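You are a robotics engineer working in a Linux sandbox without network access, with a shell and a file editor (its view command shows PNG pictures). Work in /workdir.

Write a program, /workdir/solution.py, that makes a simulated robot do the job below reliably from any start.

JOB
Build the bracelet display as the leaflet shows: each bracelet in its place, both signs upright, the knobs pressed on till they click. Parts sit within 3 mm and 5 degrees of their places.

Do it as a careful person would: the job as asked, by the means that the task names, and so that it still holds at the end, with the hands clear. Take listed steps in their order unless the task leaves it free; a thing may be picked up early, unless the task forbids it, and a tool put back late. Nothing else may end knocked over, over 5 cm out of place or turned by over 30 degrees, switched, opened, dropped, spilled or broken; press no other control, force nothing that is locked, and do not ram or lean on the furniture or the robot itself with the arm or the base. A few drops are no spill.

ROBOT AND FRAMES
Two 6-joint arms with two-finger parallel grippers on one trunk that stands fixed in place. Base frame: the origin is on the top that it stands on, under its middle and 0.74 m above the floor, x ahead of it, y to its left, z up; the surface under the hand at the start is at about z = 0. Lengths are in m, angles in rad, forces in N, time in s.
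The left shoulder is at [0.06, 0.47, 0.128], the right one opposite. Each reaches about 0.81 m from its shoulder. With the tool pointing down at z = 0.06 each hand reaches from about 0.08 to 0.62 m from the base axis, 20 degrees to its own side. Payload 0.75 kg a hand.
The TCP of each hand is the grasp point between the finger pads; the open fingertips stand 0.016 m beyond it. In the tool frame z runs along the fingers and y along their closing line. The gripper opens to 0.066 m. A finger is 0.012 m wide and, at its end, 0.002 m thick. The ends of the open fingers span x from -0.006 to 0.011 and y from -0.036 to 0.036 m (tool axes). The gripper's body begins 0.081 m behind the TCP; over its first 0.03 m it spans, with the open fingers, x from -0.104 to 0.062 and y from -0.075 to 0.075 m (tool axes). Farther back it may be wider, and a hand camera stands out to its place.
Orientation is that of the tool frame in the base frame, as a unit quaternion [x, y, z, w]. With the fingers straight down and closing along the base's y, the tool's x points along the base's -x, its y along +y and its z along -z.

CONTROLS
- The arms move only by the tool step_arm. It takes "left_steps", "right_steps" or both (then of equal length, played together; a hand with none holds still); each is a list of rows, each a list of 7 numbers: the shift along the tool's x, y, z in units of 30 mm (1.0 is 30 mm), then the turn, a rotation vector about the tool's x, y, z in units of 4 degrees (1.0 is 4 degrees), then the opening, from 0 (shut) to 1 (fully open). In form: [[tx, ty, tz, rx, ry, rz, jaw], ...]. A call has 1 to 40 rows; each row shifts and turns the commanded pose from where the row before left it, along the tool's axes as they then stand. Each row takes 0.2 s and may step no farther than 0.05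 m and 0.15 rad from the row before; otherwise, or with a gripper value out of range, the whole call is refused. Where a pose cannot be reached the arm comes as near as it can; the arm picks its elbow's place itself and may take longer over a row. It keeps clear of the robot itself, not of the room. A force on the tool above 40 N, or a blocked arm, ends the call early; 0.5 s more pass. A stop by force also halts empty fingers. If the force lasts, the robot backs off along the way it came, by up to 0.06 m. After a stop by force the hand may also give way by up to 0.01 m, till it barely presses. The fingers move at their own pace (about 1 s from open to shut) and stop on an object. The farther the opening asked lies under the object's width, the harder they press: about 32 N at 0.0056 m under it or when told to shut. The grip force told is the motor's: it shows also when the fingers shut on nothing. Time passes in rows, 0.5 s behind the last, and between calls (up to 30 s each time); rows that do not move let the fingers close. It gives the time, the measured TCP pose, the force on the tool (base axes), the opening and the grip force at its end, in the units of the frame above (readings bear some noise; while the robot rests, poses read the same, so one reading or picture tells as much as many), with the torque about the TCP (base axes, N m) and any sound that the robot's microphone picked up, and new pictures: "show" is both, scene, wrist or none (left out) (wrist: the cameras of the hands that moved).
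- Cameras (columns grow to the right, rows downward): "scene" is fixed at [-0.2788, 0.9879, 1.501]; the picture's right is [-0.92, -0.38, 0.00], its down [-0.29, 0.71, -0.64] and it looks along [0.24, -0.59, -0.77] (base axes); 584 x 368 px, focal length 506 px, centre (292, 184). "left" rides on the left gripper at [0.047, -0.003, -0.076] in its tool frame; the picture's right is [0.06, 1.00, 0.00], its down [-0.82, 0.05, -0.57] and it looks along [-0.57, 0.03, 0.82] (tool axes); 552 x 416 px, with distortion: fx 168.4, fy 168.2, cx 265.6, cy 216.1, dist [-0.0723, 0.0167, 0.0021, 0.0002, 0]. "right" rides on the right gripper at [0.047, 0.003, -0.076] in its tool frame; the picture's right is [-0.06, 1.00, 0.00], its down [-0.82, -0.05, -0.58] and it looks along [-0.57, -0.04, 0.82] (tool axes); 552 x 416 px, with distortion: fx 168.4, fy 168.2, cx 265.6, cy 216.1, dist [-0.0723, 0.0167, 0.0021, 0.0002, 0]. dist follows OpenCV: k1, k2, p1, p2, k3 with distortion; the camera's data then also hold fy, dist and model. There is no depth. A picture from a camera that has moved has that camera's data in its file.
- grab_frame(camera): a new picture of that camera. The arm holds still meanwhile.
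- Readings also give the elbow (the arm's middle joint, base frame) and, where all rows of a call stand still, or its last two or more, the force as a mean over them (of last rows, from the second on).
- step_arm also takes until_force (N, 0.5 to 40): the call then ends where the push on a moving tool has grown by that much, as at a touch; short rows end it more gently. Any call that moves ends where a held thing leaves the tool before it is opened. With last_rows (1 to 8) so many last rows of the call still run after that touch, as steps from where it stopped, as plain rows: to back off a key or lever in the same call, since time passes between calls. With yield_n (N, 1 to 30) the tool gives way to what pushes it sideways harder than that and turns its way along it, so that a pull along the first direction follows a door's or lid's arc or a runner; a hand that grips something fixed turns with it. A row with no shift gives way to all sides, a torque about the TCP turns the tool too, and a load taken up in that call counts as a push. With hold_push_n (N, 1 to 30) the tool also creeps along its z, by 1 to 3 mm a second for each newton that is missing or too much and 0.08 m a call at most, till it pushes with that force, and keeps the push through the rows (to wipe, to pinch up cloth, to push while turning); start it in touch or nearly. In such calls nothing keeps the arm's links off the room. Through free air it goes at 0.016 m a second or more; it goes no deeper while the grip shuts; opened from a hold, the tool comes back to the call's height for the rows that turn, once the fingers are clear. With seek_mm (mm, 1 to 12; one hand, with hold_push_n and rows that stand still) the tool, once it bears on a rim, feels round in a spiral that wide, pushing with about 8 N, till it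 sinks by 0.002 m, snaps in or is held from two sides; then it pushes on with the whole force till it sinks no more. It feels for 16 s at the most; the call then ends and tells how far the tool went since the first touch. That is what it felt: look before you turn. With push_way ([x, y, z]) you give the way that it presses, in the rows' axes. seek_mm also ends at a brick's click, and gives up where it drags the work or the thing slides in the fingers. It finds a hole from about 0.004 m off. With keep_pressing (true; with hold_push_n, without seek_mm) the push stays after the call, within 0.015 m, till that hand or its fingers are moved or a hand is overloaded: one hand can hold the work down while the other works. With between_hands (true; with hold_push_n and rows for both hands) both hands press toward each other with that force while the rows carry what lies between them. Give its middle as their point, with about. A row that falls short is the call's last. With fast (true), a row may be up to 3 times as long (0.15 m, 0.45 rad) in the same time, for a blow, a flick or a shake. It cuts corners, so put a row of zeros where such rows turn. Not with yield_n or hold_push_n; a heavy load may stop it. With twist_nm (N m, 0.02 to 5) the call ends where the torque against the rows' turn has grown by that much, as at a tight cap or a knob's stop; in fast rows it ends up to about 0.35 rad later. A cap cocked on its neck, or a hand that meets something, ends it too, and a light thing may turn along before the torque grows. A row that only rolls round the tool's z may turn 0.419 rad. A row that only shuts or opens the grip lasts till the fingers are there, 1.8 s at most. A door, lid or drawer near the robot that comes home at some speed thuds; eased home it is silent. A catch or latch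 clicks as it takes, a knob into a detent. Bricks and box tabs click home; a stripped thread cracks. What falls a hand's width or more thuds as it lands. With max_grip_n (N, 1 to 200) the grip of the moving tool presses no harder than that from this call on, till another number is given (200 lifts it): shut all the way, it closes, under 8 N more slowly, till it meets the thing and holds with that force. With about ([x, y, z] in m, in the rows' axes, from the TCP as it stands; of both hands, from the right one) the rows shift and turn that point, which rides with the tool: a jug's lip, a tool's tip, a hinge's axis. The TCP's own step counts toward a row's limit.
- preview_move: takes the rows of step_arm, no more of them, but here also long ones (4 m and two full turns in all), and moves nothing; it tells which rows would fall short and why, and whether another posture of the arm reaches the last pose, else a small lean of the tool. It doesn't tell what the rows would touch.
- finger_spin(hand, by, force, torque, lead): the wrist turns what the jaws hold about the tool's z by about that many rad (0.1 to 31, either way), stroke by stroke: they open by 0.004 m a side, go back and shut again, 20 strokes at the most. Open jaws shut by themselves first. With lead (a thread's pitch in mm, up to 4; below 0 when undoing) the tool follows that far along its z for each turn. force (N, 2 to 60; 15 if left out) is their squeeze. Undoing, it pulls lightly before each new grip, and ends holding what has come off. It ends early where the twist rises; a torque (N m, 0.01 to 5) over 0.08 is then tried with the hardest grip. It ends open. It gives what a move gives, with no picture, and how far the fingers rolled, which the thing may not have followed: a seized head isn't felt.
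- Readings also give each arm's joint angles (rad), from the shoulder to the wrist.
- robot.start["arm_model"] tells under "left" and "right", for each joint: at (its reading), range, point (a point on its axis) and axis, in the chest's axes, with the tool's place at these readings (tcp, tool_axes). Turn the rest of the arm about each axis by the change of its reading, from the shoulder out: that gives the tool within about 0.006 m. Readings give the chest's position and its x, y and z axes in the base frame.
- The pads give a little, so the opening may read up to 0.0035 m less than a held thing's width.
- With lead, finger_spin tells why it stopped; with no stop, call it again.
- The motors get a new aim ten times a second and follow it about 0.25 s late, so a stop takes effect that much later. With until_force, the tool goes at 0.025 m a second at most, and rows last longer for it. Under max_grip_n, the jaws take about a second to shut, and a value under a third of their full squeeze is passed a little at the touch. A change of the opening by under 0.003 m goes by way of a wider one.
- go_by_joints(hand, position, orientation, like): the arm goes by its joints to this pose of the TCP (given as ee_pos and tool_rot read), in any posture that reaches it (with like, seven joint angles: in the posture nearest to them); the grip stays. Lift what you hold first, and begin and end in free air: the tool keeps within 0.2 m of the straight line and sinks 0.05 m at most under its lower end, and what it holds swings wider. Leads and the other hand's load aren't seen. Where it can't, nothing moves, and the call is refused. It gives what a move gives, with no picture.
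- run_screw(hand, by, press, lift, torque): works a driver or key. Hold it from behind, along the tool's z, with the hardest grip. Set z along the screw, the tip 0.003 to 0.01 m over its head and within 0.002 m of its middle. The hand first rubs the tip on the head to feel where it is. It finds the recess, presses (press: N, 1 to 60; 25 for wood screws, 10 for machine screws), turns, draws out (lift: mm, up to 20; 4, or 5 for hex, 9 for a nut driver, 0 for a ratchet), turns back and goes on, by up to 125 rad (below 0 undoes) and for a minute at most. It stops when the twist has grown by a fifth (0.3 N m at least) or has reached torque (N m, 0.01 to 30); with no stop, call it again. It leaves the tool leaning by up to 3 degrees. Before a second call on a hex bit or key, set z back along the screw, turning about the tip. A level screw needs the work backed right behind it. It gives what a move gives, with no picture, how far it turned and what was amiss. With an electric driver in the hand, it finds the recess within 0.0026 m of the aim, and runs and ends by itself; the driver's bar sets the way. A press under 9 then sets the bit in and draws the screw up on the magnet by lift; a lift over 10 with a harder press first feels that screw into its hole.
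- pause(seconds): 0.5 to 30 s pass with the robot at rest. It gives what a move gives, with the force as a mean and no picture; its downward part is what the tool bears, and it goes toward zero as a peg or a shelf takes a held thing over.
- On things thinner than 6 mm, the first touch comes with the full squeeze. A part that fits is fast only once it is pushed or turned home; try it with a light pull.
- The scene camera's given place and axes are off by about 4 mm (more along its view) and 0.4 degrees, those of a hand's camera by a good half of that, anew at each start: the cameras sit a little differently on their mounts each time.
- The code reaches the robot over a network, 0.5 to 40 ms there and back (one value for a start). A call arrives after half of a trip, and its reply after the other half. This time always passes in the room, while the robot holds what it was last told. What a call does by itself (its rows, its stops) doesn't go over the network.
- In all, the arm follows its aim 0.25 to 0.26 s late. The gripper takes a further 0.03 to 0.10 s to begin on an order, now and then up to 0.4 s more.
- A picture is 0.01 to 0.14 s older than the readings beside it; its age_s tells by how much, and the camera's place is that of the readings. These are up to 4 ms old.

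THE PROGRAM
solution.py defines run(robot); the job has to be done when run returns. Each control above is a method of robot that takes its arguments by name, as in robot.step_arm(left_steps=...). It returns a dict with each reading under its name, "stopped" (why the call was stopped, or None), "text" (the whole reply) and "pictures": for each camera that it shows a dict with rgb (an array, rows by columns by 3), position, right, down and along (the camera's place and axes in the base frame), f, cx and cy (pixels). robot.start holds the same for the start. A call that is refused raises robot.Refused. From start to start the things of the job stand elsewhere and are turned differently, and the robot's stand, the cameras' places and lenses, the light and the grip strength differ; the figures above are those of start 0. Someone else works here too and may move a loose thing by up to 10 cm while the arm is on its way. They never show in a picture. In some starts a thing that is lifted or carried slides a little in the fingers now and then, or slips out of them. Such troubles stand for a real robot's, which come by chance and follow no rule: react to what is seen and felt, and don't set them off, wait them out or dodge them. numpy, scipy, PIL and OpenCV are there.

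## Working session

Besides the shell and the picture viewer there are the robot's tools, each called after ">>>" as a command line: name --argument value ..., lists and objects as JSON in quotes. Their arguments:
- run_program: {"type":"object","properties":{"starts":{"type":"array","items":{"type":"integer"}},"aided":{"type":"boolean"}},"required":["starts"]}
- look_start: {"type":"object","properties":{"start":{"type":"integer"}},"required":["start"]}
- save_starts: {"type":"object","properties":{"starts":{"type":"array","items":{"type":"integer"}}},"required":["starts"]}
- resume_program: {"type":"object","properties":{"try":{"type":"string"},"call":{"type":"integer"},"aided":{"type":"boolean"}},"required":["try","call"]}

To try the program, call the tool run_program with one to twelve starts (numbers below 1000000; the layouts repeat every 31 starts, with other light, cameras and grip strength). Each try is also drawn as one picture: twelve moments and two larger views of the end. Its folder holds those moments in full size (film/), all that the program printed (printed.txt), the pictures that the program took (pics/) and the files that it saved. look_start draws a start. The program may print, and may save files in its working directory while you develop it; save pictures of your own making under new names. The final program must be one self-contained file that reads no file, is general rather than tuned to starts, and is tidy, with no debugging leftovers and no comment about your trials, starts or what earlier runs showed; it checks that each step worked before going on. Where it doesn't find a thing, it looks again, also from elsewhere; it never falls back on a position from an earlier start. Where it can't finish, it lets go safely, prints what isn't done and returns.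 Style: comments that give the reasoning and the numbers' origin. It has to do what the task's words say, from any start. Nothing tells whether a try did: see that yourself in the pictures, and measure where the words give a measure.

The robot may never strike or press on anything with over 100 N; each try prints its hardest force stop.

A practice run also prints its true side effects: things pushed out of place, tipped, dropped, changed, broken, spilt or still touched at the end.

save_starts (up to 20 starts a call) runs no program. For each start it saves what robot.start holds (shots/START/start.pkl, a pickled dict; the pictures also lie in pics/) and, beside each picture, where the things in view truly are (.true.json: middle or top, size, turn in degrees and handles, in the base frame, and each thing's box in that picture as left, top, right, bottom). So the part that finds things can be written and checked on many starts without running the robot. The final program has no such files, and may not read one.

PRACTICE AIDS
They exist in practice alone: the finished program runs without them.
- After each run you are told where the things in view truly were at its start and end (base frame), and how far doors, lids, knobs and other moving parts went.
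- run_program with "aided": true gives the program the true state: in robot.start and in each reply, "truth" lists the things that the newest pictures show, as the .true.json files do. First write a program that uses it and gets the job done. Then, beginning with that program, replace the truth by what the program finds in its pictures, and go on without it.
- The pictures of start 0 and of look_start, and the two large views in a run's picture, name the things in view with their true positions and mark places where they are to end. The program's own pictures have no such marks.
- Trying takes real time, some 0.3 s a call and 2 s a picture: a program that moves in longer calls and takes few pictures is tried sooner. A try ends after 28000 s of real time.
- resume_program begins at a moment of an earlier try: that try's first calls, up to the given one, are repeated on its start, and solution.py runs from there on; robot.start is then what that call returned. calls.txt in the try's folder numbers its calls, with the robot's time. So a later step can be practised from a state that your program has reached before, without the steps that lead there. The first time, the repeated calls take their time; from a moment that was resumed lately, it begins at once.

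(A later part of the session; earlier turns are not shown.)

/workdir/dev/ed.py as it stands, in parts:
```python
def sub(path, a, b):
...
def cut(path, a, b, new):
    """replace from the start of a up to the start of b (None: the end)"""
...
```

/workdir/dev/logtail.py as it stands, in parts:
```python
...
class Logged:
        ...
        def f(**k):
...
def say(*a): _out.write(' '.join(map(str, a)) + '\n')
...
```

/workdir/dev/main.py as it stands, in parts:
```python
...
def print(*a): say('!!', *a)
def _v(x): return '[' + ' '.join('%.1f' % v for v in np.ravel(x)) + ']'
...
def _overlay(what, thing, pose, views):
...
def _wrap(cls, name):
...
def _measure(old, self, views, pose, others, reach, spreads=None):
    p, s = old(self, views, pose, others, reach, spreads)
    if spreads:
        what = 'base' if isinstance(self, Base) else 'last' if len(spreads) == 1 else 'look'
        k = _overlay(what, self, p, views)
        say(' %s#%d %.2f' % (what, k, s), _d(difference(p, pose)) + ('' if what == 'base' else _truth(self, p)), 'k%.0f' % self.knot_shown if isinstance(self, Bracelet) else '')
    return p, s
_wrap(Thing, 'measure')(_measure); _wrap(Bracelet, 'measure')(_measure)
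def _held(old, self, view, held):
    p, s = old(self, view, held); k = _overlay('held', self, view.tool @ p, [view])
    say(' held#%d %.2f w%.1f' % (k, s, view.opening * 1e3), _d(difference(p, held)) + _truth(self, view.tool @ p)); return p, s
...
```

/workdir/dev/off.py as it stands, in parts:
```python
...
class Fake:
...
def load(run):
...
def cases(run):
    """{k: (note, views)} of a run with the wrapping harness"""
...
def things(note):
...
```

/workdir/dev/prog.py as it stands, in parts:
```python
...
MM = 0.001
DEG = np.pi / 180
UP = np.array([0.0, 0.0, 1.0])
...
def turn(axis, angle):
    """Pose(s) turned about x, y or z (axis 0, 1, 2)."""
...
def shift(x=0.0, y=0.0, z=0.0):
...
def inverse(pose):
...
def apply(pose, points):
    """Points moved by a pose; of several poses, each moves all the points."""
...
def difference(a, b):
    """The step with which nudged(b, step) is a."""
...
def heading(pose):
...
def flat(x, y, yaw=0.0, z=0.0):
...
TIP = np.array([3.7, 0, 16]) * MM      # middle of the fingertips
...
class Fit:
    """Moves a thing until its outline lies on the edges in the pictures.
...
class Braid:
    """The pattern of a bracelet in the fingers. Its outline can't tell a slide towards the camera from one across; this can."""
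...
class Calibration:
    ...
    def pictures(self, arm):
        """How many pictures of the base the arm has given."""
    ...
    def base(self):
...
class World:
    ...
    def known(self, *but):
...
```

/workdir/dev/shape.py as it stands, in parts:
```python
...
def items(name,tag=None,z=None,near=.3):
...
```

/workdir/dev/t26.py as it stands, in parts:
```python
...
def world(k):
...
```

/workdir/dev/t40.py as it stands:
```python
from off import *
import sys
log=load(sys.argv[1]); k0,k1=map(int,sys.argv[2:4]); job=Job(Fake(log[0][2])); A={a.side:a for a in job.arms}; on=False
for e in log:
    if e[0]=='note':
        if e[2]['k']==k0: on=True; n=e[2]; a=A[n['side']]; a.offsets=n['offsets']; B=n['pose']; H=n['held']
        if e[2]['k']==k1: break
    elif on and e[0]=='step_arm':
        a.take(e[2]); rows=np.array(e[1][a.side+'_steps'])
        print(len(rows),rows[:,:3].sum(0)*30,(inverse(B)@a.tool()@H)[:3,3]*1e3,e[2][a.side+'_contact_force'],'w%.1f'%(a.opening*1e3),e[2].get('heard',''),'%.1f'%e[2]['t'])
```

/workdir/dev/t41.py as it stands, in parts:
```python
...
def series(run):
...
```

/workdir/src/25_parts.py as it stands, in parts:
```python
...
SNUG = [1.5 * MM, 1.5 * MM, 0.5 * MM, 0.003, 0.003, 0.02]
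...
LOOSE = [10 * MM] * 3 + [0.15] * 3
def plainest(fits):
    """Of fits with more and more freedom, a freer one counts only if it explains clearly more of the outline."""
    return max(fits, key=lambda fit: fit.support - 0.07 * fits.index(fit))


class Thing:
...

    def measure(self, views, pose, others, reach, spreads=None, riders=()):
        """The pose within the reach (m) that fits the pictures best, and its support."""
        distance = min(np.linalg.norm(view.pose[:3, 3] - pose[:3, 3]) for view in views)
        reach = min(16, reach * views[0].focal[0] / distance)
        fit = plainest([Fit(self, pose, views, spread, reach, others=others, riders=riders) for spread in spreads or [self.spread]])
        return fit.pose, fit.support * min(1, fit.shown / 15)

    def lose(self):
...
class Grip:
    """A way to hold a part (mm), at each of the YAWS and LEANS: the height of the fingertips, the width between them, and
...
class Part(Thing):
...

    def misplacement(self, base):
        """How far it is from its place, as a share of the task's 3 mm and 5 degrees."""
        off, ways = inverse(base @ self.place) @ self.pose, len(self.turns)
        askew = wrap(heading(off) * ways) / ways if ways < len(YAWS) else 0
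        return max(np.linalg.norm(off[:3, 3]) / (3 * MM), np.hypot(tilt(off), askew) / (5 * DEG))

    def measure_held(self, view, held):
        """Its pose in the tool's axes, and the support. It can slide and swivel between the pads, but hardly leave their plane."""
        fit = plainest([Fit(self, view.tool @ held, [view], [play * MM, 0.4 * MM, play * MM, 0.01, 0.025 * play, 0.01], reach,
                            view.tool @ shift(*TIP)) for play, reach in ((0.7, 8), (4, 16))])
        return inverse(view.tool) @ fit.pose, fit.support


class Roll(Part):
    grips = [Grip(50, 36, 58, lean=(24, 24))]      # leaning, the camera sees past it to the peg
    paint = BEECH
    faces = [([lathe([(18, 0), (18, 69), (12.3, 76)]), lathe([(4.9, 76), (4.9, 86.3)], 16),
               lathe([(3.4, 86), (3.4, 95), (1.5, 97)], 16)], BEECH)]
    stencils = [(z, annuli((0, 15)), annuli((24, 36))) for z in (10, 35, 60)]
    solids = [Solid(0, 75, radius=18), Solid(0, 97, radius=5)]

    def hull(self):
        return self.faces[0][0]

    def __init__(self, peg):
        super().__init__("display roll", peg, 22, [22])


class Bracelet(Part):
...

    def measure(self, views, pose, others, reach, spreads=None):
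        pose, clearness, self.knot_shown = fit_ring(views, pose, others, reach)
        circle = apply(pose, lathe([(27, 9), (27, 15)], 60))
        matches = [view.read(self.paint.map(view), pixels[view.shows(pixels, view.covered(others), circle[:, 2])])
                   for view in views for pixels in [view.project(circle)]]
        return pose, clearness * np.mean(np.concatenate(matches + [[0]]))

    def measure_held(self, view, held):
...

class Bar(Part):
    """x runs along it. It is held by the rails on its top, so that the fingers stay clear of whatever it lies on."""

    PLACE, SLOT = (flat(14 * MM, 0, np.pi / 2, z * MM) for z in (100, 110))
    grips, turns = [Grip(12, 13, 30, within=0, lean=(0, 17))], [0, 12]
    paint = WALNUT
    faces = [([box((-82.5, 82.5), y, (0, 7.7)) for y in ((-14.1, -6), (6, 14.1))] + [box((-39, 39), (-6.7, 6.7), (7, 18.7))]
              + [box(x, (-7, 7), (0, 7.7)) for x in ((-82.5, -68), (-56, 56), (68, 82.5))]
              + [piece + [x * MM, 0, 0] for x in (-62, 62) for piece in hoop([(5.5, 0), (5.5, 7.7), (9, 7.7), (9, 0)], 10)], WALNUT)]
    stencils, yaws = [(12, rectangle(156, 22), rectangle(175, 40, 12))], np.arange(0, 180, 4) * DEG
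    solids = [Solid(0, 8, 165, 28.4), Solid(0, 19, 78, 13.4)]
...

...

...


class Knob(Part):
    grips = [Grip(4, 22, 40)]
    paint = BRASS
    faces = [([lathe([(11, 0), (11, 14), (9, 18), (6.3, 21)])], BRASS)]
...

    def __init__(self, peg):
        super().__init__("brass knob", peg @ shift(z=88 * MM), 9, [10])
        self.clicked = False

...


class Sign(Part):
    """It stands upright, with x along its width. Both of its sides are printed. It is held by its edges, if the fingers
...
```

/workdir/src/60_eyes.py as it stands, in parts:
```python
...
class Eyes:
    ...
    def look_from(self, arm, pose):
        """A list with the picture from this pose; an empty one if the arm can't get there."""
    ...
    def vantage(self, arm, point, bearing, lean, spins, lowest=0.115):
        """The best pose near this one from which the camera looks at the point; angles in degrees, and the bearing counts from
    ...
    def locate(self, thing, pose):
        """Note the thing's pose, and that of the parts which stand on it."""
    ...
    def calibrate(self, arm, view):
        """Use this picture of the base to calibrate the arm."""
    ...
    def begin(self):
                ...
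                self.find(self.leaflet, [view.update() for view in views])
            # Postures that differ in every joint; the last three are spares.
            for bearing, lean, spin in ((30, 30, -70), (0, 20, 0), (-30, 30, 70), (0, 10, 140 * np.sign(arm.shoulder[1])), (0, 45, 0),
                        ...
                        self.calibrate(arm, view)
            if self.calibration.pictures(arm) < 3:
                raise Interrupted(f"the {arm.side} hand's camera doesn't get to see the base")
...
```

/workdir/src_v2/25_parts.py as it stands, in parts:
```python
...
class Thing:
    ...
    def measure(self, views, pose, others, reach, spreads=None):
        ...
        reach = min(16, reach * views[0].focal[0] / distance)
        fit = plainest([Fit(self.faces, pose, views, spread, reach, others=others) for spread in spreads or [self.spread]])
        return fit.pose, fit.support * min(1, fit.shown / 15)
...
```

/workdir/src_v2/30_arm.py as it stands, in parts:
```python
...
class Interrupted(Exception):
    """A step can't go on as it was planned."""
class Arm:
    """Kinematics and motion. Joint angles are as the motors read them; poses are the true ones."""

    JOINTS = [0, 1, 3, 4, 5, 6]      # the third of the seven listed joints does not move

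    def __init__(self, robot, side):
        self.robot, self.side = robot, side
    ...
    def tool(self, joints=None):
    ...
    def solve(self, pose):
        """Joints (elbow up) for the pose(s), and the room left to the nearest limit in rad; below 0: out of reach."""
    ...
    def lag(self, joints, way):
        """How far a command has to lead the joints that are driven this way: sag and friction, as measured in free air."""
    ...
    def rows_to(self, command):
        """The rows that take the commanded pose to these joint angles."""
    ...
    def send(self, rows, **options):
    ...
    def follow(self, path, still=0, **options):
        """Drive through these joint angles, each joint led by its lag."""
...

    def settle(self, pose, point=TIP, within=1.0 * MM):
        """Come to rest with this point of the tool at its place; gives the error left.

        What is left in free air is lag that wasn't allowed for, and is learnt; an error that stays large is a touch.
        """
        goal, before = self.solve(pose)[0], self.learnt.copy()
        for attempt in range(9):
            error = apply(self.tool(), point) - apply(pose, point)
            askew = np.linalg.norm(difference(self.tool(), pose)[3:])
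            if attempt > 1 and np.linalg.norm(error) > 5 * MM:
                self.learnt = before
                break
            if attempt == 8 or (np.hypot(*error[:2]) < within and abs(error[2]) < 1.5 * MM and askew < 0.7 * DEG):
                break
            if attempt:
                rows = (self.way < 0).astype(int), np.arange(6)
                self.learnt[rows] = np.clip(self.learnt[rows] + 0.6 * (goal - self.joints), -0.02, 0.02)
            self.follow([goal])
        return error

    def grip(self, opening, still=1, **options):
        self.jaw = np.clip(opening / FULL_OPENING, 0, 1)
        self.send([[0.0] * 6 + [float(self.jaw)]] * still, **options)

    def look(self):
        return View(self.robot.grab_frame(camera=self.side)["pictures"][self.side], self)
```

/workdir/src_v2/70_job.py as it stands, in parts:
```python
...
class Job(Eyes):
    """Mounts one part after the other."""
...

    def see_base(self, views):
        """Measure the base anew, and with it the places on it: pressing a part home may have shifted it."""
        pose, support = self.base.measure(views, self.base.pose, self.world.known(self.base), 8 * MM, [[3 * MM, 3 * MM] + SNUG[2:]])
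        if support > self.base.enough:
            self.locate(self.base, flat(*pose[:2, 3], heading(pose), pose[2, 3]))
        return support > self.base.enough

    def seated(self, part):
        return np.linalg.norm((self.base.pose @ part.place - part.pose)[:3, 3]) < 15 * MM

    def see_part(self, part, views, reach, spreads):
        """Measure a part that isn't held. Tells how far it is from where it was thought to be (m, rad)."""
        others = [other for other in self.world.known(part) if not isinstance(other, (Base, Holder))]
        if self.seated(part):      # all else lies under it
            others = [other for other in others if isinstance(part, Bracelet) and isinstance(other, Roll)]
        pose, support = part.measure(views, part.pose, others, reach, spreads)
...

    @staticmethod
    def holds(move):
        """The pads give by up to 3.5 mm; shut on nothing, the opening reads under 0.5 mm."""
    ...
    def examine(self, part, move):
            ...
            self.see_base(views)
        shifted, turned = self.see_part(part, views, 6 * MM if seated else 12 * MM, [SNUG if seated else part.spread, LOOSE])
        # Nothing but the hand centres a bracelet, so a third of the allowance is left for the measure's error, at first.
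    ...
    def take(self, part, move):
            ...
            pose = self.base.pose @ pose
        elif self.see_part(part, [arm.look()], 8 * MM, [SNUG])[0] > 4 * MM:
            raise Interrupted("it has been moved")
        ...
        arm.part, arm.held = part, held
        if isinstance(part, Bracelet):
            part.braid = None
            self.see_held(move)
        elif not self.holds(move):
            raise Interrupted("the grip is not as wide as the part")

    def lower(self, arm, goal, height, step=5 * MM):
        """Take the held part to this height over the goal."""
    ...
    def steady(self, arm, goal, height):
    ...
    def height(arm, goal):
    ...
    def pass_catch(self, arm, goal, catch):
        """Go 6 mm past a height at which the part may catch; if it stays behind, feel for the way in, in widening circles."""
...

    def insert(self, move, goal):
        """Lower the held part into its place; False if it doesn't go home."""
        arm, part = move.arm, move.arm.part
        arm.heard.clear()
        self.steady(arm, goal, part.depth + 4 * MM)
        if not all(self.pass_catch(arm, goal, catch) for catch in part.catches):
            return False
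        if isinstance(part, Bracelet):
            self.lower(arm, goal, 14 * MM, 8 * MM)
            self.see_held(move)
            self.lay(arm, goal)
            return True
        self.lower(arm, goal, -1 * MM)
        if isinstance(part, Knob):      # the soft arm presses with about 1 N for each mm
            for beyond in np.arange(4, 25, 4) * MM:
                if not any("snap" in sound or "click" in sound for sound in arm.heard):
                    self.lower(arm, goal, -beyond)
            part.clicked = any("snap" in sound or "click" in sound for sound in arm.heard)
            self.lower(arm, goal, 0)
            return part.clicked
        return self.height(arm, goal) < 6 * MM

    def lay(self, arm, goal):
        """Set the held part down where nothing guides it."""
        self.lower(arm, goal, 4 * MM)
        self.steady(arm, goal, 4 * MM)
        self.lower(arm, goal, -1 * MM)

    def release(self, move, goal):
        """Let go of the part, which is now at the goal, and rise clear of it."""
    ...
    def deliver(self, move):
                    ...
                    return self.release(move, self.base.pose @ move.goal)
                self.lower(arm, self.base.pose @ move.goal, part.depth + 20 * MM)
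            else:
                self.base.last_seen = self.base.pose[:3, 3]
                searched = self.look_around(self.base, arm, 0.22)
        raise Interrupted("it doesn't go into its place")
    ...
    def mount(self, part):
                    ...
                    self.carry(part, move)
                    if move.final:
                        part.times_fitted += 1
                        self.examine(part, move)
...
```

```bash
cd /workdir && cat > dev/t42.py <<'E'
from t41 import *
A,D=series('runs/020_start0'); d=D['right']; a=A['right']
q,qc,F,J=(np.array([x[i] for x in d]) for i in range(4)); dq=(qc-q)
tau=np.einsum('nji,ni->nj',J,F); tf=np.einsum('nji,ni->nj',J[:,:,:3],F[:,:3])
for i in range(40,58): print(q[i],dq[i]*1e3,F[i],tau[i])
small=np.abs(np.diff(q,axis=0)).max(1)<.05
for name,T in(('full',tau),('force',tf),('minus',2*tf-tau)):
  for j in range(6):
    x,y=np.diff(T[:,j])[small],np.diff(dq[:,j])[small]*1e3; k=x@y/(x@x); print(name,j,'%.2f mrad/Nm  r=%.2f'%(k,np.corrcoef(x,y)[0,1]),end='; ')
  print()
E
python3 dev/t42.py
```

```text
[ 1.29  0.11  2.38  0.93  0.74 -2.11] [ 0.32 -4.91  2.74  4.45 -3.29  3.75] [ 0.5   3.    5.6  -0.13  0.11  0.17] [-0.05 -1.85 -2.21  0.56  0.11 -0.05]
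[ 1.36  0.13  2.36  0.95  0.72 -2.07] [ 10.38  -6.8   -9.65   6.25 -10.75  13.7 ] [-0.4  -8.6   3.7  -0.12  0.21  0.27] [ 0.74 -0.01  2.81 -0.69  1.63 -0.11]
[ 1.37  0.12  2.36  0.96  0.71 -2.05] [  5.   -35.16   5.44   3.26  -3.16   3.09] [ 2.    8.5  -5.9  -0.01  0.09  0.02] [-0.98  0.89 -2.21  0.37 -1.54  0.01]
[ 1.37  0.12  2.37  0.96  0.7  -2.06] [  3.95 -28.85  -2.44  -4.68   3.31   8.39] [ 3.4   9.9   0.   -0.15  0.17  0.22] [-1.29 -0.98 -4.01  0.68 -1.4  -0.06]
[ 1.37  0.01  2.33  0.82  0.8  -1.89] [  3.07 -31.96 -12.94   0.67   2.87   7.07] [-1.2  -1.3  -8.1   0.18 -0.18 -0.25] [ 0.19  2.43  2.38 -0.56 -0.24  0.07]
[ 1.17  0.43  1.33 -0.64  1.07  1.2 ] [  0.1   -7.39   4.   -11.64  -7.31   7.27] [ 0.3   2.9   4.9  -0.2   0.19 -0.21] [ 0.54 -2.3  -2.11 -0.3  -0.46  0.06]
[ 1.17  0.44  1.36 -0.66  1.03  1.22] [-0.65 -5.84  3.08 -9.98 -9.6   8.21] [ 0.5   3.    4.7  -0.16  0.15 -0.19] [ 0.5  -2.28 -2.15 -0.34 -0.51  0.07]
[ 1.17  0.45  1.37 -0.66  1.02  1.23] [-0.11 -8.54  0.43 -6.57 -6.89  0.78] [-0.7  -1.7   3.7  -0.23  0.17 -0.17] [-0.37 -1.76 -0.64 -0.23  0.51  0.01]
[ 1.17  0.44  1.37 -0.65  1.02  1.23] [ -0.28 -42.87 -14.28  -1.87  -0.25   1.46] [ 2.6   7.7  -2.9  -0.25 -0.02 -0.18] [ 0.99  1.97 -0.55  0.11 -1.11 -0.02]
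[ 1.17  0.44  1.37 -0.66  1.02  1.23] [ -0.33  -1.51 -15.75  -5.08  11.26  -0.96] [-1.1  -1.    1.7   0.18  0.01  0.14] [ 0.34 -1.12 -0.48 -0.01 -0.08  0.  ]
[ 1.17  0.44  1.37 -0.66  1.02  1.23] [ -0.01  -1.89 -16.66   2.32   6.15  -5.01] [-3.6  -8.5  -0.2   0.22 -0.12  0.15] [-0.82 -0.32  1.91  0.19  1.44  0.01]
[ 1.17  0.45  1.37 -0.65  1.02  1.22] [  0.6   -5.85 -17.33  -3.48  -5.39   0.04] [ -7.2  -13.4   -1.7   -0.26  -0.04  -0.2 ] [-1.02  0.9   4.3   0.65  3.11 -0.01]
[ 1.17  0.44  1.37 -0.66  1.02  1.23] [  0.82 -44.99 -17.93  -6.32  -2.07  -0.3 ] [ 0.3   2.   -5.6  -0.06  0.13 -0.09] [ 0.39  3.19  1.69  0.7  -0.05  0.05]
[ 1.17  0.49  1.44 -0.7   0.92  1.31] [ 2.55 -4.76 -0.68 -7.58 -0.16  5.71] [ 0.6   3.3   5.   -0.22  0.1  -0.21] [ 0.53 -2.56 -2.37 -0.43 -0.49  0.04]
[ 1.17  0.57  1.51 -0.78  0.81  1.43] [ 3.45 -5.86  1.35 -6.69 -4.16  2.18] [ 1.5   3.5   4.9  -0.25  0.08 -0.21] [ 0.17 -2.71 -2.52 -0.55 -0.42  0.02]
[ 1.17  0.57  1.51 -0.79  0.81  1.44] [ 2.17 -0.44  2.27  0.62 -5.64  0.31] [ 0.5   1.8   8.4  -0.43  0.04 -0.33] [-0.01 -4.32 -2.95 -0.78  0.07 -0.  ]
[ 1.17  0.57  1.52 -0.8   0.8   1.44] [ 1.98 -4.59 -1.81  3.52 -0.24  0.16] [ 0.8   3.8   7.5  -0.12  0.08 -0.21] [ 0.58 -4.26 -3.51 -0.66 -0.62  0.1 ]
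[ 1.21  0.53  1.56 -0.81  0.82  1.49] [  4.13 -53.09   8.14  -2.24   6.62   5.42] [ 5.5  12.7  -4.3   0.25  0.1   0.13] [ 1.23  1.   -3.02 -0.32 -2.58  0.07]
full 0 -1.07 mrad/Nm  r=-0.31; full 1 -2.47 mrad/Nm  r=-0.36; full 2 -1.57 mrad/Nm  r=-0.73; full 3 -3.02 mrad/Nm  r=-0.27; full 4 0.07 mrad/Nm  r=0.03; full 5 -25.76 mrad/Nm  r=-0.36; 
force 0 -1.04 mrad/Nm  r=-0.31; force 1 -2.19 mrad/Nm  r=-0.35; force 2 -1.48 mrad/Nm  r=-0.71; force 3 -1.79 mrad/Nm  r=-0.16; force 4 0.21 mrad/Nm  r=0.10; force 5 nan mrad/Nm  r=nan; 
minus 0 -0.98 mrad/Nm  r=-0.31; minus 1 -1.93 mrad/Nm  r=-0.33; minus 2 -1.39 mrad/Nm  r=-0.70; minus 3 -0.51 mrad/Nm  r=-0.05; minus 4 0.32 mrad/Nm  r=0.17; minus 5 25.76 mrad/Nm  r=0.36; /workdir/dev/t42.py:9: RuntimeWarning: invalid value encountered in scalar divide
  x,y=np.diff(T[:,j])[small],np.diff(dq[:,j])[small]*1e3; k=x@y/(x@x); print(name,j,'%.2f mrad/Nm  r=%.2f'%(k,np.corrcoef(x,y)[0,1]),end='; ')
numpy/lib/_function_base_impl.py:3065: RuntimeWarning: invalid value encountered in divide
  c /= stddev[:, None]
numpy/lib/_function_base_impl.py:3066: RuntimeWarning: invalid value encountered in divide
  c /= stddev[None, :]
```

```bash
cd /workdir
cat > /tmp/e2.py <<'E'
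import sys; sys.path.insert(0,'/workdir/dev')
from ed import *
A='30_arm.py'
cut(A,'    def settle(self','    def grip(self','''    def settle(self, pose, point=TIP, within=1.0 * MM):
        """Come to rest with this point of the tool at its place; gives the error left.

        What is left in free air is lag that wasn't allowed for, and is learnt; not so if the tool stays too high: that is a touch.
        """
        goal, before, held_up = self.solve(pose)[0], self.learnt.copy(), 0
        for attempt in range(9):
            error = apply(self.tool(), point) - apply(pose, point)
            askew = np.linalg.norm(difference(self.tool(), pose)[3:])
            held_up = held_up + 1 if attempt and error[2] > 1.5 * MM else 0
            if held_up == 4:
                self.learnt = before
            if held_up == 4 or attempt == 8 or (np.hypot(*error[:2]) < within and abs(error[2]) < 1.5 * MM and askew < 0.7 * DEG):
                return error
            if attempt:
                rows = (self.way < 0).astype(int), np.arange(6)
                self.learnt[rows] = np.clip(self.learnt[rows] + 0.6 * (goal - self.joints), -0.015, 0.015)
            self.follow([goal])

    def press(self, pose, force):
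        """Press straight down from this pose. A command that just lay lower would push outwards too, as the joints give unequally."""
        joints = self.solve(pose)[0]
        levers = (self.tool(joints) - self.tool(joints + 1e-6 * np.eye(6)))[:, 2, 3] / 1e-6
        self.way = np.where(np.abs(levers) > 0.02, np.sign(levers), self.way)
        self.send(self.rows_to(joints + self.lag(joints, self.way) + self.GIVE * levers * force))

''')
sub(A,'''    JOINTS = [0, 1, 3, 4, 5, 6]      # the third of the seven listed joints does not move
''','''    JOINTS = [0, 1, 3, 4, 5, 6]      # the third of the seven listed joints does not move
    GIVE = np.array([4, 3.5, 3.5, 14, 14, 14]) / 1000      # rad per N m, from how far the joints sag under the arm's weight
''')
P='25_parts.py'
sub(P,'''    return max(fits, key=lambda fit: fit.support - 0.07 * fits.index(fit))
''','''    for rank, fit in enumerate(fits):
        fit.support -= 0.07 * rank
    return max(fits, key=lambda fit: fit.support)
''')
sub(P,"def measure(self, views, pose, others, reach, spreads=None, riders=()):","def measure(self, views, pose, others, reach, spreads=None):")
sub(P,", others=others, riders=riders)",", others=others)")
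cut(P,'''    def measure_held(self, view, held):
        """Its pose''','class Roll','''    def measure_held(self, view, held, lifted):
        """Its pose in the tool's axes, and the support. One picture hardly tells its distance; but before it is lifted its height
        is known, and afterwards it can only slide down or up between the pads, and swivel."""
        x, _, z = view.tool[2, :3]
        plumb = view.tool @ shift(*TIP) @ turn(1, np.arctan2(x, z))
        spread = [0.4 * MM, 0.3 * MM, 3 * MM, 0.01, 0.08, 0.01] if lifted else [1.5 * MM, 0.5 * MM, 0.5 * MM, 0.01, 0.02, 0.02]
        fit = Fit(self, view.tool @ held, [view], spread, 14 if lifted else 8, plumb)
        return inverse(view.tool) @ fit.pose, fit.support


''')
cut(P,'''    def measure_held(self, view, held):
        if self.braid''','class Bar','''    def measure_held(self, view, held, lifted):
        if lifted:
            return self.braid.follow(view, held)
        self.braid = Braid(view, held)
        return held, 1.0


''')
sub(P,"    grips = [Grip(4, 22, 40)]\n","    grips = [Grip(4, 22, 40, lean=(-24, 24))]      # at this lean the camera is straight above it\n")
sub(P,"        fit = plainest([Fit(self, pose, views, spread, reach, others=others)","        fit = plainest([Fit(self, pose, views, spread, reach, others=others)")
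J='70_job.py'
cut(J,'    def see_base(self','    def seated(','''    def see_base(self, views):
        """Measure the base anew, with the rolls and the bar on it: it may have been shifted, and the calibration is a millimetre or
        two out in some postures. The last picture sets its pose; the cameras of the others are put right by it."""
        others = self.world.known(self.base)
        riders = [part for part in self.parts if part.mounted and isinstance(part, (Roll, Bar))]
        level = flat(*self.base.pose[:2, 3], heading(self.base.pose))
        fits = [(view, Fit(self.base, level, [view], [5 * MM, 5 * MM, 2 * MM, 0.005, 0.005, 0.02], 18, None, others, riders)) for view in views]
        fits = [(view, fit.pose) for view, fit in fits if fit.support > 0.68 and fit.shown > 40]
        if fits:
            self.locate(self.base, fits[-1][1])
        for view, pose in fits:
            view.pose, view.covers = self.base.pose @ inverse(pose) @ view.pose, {}
        return bool(fits)

''')
cut(J,'    def see_part(self','    @staticmethod\n    def holds','''    def see_part(self, part, views, reach, spreads, enough=0.5):
        """Measure a part that isn't held. Tells how far it is from where it was thought to be (m, rad)."""
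        pose, support = part.measure(views, part.pose, self.world.known(part), reach, spreads)
        if support < enough:
            part.lose()
            raise Interrupted("it isn't where it was")
        change, part.pose = difference(pose, part.pose), pose
        return np.linalg.norm(change[:3]), np.linalg.norm(change[3:])

    def see_held(self, move, lifted=True):
        """Check that the part is still in the fingers, and measure how it sits there."""
        arm, part = move.arm, move.arm.part
        if not self.holds(move):
            raise Interrupted("it isn't in the fingers")
        view = arm.look()
        held, support = part.measure_held(view, arm.held, lifted)
        if support > 0.4:
            arm.held = held
        part.pose = view.tool @ arm.held
        return view

''')
sub(J,"[SNUG if seated else part.spread, LOOSE])","[SNUG, LOOSE] if seated else [part.spread])")
sub(J,"8 * MM, [SNUG])[0] > 4 * MM","8 * MM, [SNUG], 0.3)[0] > 4 * MM")
sub(J,'''        if isinstance(part, Bracelet):
            part.braid = None
            self.see_held(move)
        elif not self.holds(move):
            raise Interrupted("the grip is not as wide as the part")
''','''        self.see_held(move, lifted=False)
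''')
cut(J,'    def insert(self','    def lay(','''    def insert(self, move, goal):
        """Lower the held part into its place; False if it doesn't go home."""
        arm, part = move.arm, move.arm.part
        self.steady(arm, goal, part.depth + 4 * MM)
        if not all(self.pass_catch(arm, goal, catch) for catch in part.catches):
            return False
        if isinstance(part, Knob):
            return self.click(arm, goal)
        if isinstance(part, Bracelet):
            self.lower(arm, goal, 14 * MM, 8 * MM)
            self.see_held(move)
            self.lay(arm, goal)
            return True
        self.lower(arm, goal, -1 * MM)
        return self.height(arm, goal) < 6 * MM

    @staticmethod
    def click(arm, goal):
        """Press the knob harder and harder until it is heard to snap on; that takes about 10 N."""
        arm.heard.clear()
        for force in (3, 7, 11, 15, 20):
            arm.press(shift(z=1 * MM) @ goal @ inverse(arm.held), force)
            if any("snap" in sound or "click" in sound for sound in arm.heard):
                arm.part.mounted = True
                arm.press(arm.tool(), 0)
                return True
        return False

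''')
sub(J,'''                self.lower(arm, self.base.pose @ move.goal, part.depth + 20 * MM)
''','''                self.lower(arm, self.base.pose @ move.goal, part.depth + 20 * MM)
                if isinstance(part, Knob):      # it may have tilted in the fingers, which its round outline wouldn't show
                    break
''')
sub(J,'''                    if move.final:
''','''                    if move.final and not part.mounted:
''')
cut(P,'''        self.clicked = False''','class Sign','''
    def misplacement(self, base):
        """Only its click tells that it is on."""
        return 0.0 if self.mounted else np.inf


''')
E='60_eyes.py'
cut(E,'            # Postures that differ','            if self.calibration.pictures(arm) < 3','''            # Postures that differ in every joint, mirrored for the left arm; the last four are spares.
            for bearing, lean, spin in ((0, 10, 70), (-30, 45, -140), (30, 45, -70), (70, 45, -70), (0, -10, 0), (30, 45, 140), (-70, 45, 70),
                                        (-30, 25, 0), (0, 45, 0), (45, 20, 0), (0, 25, -70)):
                if self.calibration.pictures(arm) < 8:
                    pose = self.vantage(arm, self.base.pose[:3, 3] + 0.02 * UP, arm.sign[0] * bearing, lean, [arm.sign[0] * spin], 0.14)
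                    for view in self.look_from(arm, pose):
                        self.calibrate(arm, view)
''')
M='/workdir/dev/main.py'
sub(M,'''def _held(old, self, view, held):
    p, s = old(self, view, held)''','''@_wrap(Job, 'see_base')
def _(old, job, views):
    b = job.base.pose; F = globals()['Fit']; fits = []
    globals()['Fit'] = lambda *a, **k: fits.append(F(*a, **k)) or fits[-1]
    try: r = old(job, views)
    finally: globals()['Fit'] = F
    k = _overlay('base', job.base, job.base.pose, views); d = difference(job.base.pose, flat(*b[:2, 3], heading(b)))
    say(' base#%d' % k, '/'.join('%.2f' % f.support for f in fits), _v(d[:3] * 1e3)); return r
def _held(old, self, view, held, lifted):
    p, s = old(self, view, held, lifted)''')
sub(M,"    if spreads:\n","    if spreads and not isinstance(self, Base):\n")
sub(M,"'last' if len(spreads) == 1 else 'look'","'last' if spreads == [SNUG] else 'look'")
E
python3 /tmp/e2.py && python3 build.py && python3 - <<'E'
import sys; sys.path.insert(0,'/workdir/dev')
from off import *
j=Job(Fake(pickle.load(open('/workdir/shots/0/start.pkl','rb')))); print([(a.side,a.sign[0],a.shoulder) for a in j.arms])
E
cat > dev/t43.py <<'E'
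from off import *
for r in sys.argv[1:]:
  C=cases(glob.glob('runs/%s*'%r)[0]); prev={}
  for k,(n,V) in C.items():
    if n['what']=='base' or 'bracelet' in n['thing']: continue
    T=things(n); t=min([t for t in T if t.name==n['thing'] and t.pose is not None],key=lambda t:np.linalg.norm(t.pose[:3,3]-(V[0].tool if n['what']=='held' else n['pose'])[:3,3]))
    if n['what']=='held':
        if k-1 not in C or C[k-1][0]['what']=='last': prev=n['held']
        p,s=t.measure_held(V[0],prev,True); d=difference(p,prev); prev=p; p=V[0].tool@p
    else:
        seated=np.linalg.norm((T[0].pose@t.place-t.pose)[:3,3])<.015
        p,s=t.measure(V,t.pose,[o for o in T if o is not t and o.pose is not None],.012,[SNUG] if n['what']=='last' else [SNUG,LOOSE] if seated else [t.spread]); d=difference(p,t.pose)
    print(k,n['what'],n['thing'][:5],'%.2f'%s,d[:3]*1e3,d[3:]/DEG,'vs old',(p-n['pose'])[:3,3]*1e3)
E
python3 dev/t43.py 021 | sed 's/  */ /g'; python3 dev/t43.py 020 | head -14| sed 's/  */ /g'
```

```text
[('right', np.float64(1.0), array([ 0.06, -0.47,  0.13])), ('left', np.float64(-1.0), array([0.06, 0.47, 0.13]))]
84 look top b 0.87 [ 0.93 -2.51 2.24] [-6.57 5.25 -1.55] vs old [-0.04 0.04 -0.21]
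85 last top b 0.87 [-0.78 0.05 0.67] [ 0.08 0.05 -0.13] vs old [0.02 0.03 0.4 ]
86 held top b 0.90 [ 0.71 -0.02 -1.75] [-0.1 0.53 -0.03] vs old [0.02 0.07 0.7 ]
87 held top b 0.68 [-0.17 -0.02 -0.2 ] [-0.01 0.27 0.01] vs old [-0.07 -0.38 0.6 ]
90 look top b 0.71 [-0.17 1. -0.95] [-0.16 0.07 -0.09] vs old [ 0.02 0.13 -0.18]
91 look brass 0.98 [ 0.34 -0.87 -0.05] [-0.03 0.01 -1.26] vs old [0.18 0.27 0.93]
92 last brass 0.99 [ 0.57 0.36 -0.01] [-0. 0. -0.1] vs old [0.22 0.01 0.37]
93 held brass 0.59 [-0.85 0.21 1.71] [ 0.08 -2.59 0.05] vs old [0.5 0.44 6.34]
94 held brass 0.59 [-0.58 0.09 1.26] [0.03 0.07 0.02] vs old [ 0.58 0.05 10.34]
97 look brass 0.71 [ 2.02 -0.89 4.25] [-6.84 -5.4 3.1 ] vs old [ 5.3 2.32 13.18]
98 look brass 1.00 [0.55 1.22 0.43] [-0.04 0.01 1.94] vs old [1.06 0.18 2.39]
99 last brass 0.98 [ 0.49 -0.34 -0.03] [-0.02 -0.01 0.01] vs old [0.28 0.2 0.11]
100 held brass 0.89 [-0.01 0.03 -2.23] [-0.18 -2.67 -0.03] vs old [0.14 0.29 2. ]
101 held brass 0.88 [-0.05 -0.34 -0.08] [ 0.06 -0.31 0.07] vs old [0.27 1.09 3.22]
103 held brass 0.84 [ 0.25 0.11 -2.3 ] [ 0.06 -0.33 -0.03] vs old [0.05 1.78 5.98]
105 held brass 0.81 [-0.38 0.04 0.69] [0.12 0.41 0.05] vs old [-0.06 1.58 5.54]
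107 held brass 0.89 [-0.27 -0.06 0.35] [ 0.07 -0.23 0.03] vs old [-0.16 1.41 5.24]
109 held brass 0.43 [-0.25 0.07 0.48] [ 0.06 -0.69 -0.02] vs old [0.62 1.79 7.33]
110 look brass 1.00 [0.64 4.21 0.59] [ 0.01 -0. -2.56] vs old [0.32 0.07 0.41]
111 last brass 1.00 [ 0.95 -0.4 -0.04] [-0.02 0.02 0.05] vs old [0.13 0.03 0.48]
112 held brass 0.90 [ 0.04 0.03 -0.16] [-0.15 0.07 -0.02] vs old [-0.05 -0.03 -0.05]
113 held brass 0.97 [ 0.03 -0.07 -0.57] [ 0.1 -0.16 0.02] vs old [0.35 0.66 2.4 ]
115 held brass 0.93 [ 0.16 0.05 -6.41] [-0.06 -6.94 -0.01] vs old [0.8 1. 8.46]
117 held brass 0.93 [-0.3 -0.01 0.02] [ 0.1 -0.69 0.05] vs old [0.75 0.58 8.4 ]
119 held brass 1.00 [-0.44 0.02 0.92] [-0.01 0.13 0.01] vs old [0.72 0.39 7.39]
121 held brass 0.64 [-0.21 -0.15 1.42] [-0.13 -1.33 -0.04] vs old [2.16 1.01 5.91]
122 look brass 1.00 [-1.16 -1.19 -0.26] [ 0. -0.02 -3.06] vs old [-0.88 0.38 0.17]
123 last brass 0.99 [ 0.19 0.12 -0.02] [-0.02 0.03 0.06] vs old [0.26 0.1 0.08]
124 held brass 0.88 [ 0.24 -0.14 -2.33] [ 0.04 -0.47 -0.02] vs old [-0.1 0.3 1.63]
125 held brass 0.77 [-0.01 -0.07 -0.48] [-0.09 -0.15 -0.02] vs old [0.33 0.39 2.17]
128 look brass 0.87 [-0.38 0.76 -0.67] [-0.02 0. 0.07] vs old [-1.96 1.9 3.38]
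129 look price 0.85 [ 1.12 -1.37 0.78] [-0.03 -0.02 0.28] vs old [0.33 1.28 6.47]
130 last price 0.96 [-0.67 -0.58 -0.01] [ 0. -0.01 -0.04] vs old [ 0. 0. -0.13]
131 held price 0.82 [ 0.78 0. -2.49] [-0.2 -1.07 -0.06] vs old [0.46 1.01 2.23]
132 held price 0.95 [ 0.65 -0.22 -0.33] [-0. 1.22 0.14] vs old [ 0.08 -0.64 2.85]
134 look price 1.00 [ 1.79 -1.67 -0.88] [-0.01 -0.04 -0.07] vs old [ 1.79 -1.67 -0.88]
135 look price 0.42 [-3.5 -1.59 -0.02] [0.04 0.02 0.4 ] vs old [ 2. 4.14 19.04]
1 look displ 0.82 [0.2 1.81 1.05] [-0.01 0.04 -2.07] vs old [ 0.27 -0.06 0.56]
2 look displ 0.96 [0.04 0.07 0.25] [ 0.02 -0.04 -0.22] vs old [-0.01 0.14 0.62]
3 last displ 0.99 [ 0.54 -0.81 0.33] [ 0.12 -0.08 -0.09] vs old [ 0.08 -0.32 -0.18]
4 held displ 0.83 [-0.31 0.03 -1.94] [-0.1 0.92 -0.07] vs old [-0. 0.58 0.8 ]
5 held displ 0.83 [ 0.32 -0.14 0.07] [0.11 0.49 0.01] vs old [-0. 0.03 0.12]
8 look displ 0.96 [-0.24 -0.82 0.84] [ 0.06 -0.12 -0.13] vs old [ 0.16 -0.18 -0.22]
9 look displ 0.98 [-0.34 -0.02 0.59] [ 0.02 -0.06 -2.44] vs old [-0.19 0. -0.01]
10 last displ 1.00 [ 0.22 -0.38 -0.16] [0.04 0.03 0. ] vs old [-0.06 0.11 -0.07]
11 held displ 0.94 [ 0.63 -0.04 -1.35] [-0.03 1.21 -0.05] vs old [-0.11 -0.12 0.09]
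12 held displ 0.85 [ 0.35 -0.17 0.27] [ 0.11 0.56 -0.07] vs old [ 0.03 0. -0.35]
15 look displ 0.99 [0.5 0.03 0.82] [-0.09 -0.15 -0.01] vs old [ 0.14 -0. -0.17]
```

```bash
cd /workdir && wc src/*.py && ls runs | tail -5
```

```text
  130   813  5154 src/10_core.py
  273  1941 15252 src/20_pictures.py
   92   734  5461 src/22_ringfit.py
  292  2205 14786 src/25_parts.py
  199  1437 11806 src/30_arm.py
   92   632  5091 src/40_calibration.py
  171  1320 10347 src/50_world.py
  153  1024  8697 src/60_eyes.py
  273  1572 13292 src/70_job.py
 1675 11678 89886 total
017_start3
018_start3
019_start0
020_start0
021_start0
```

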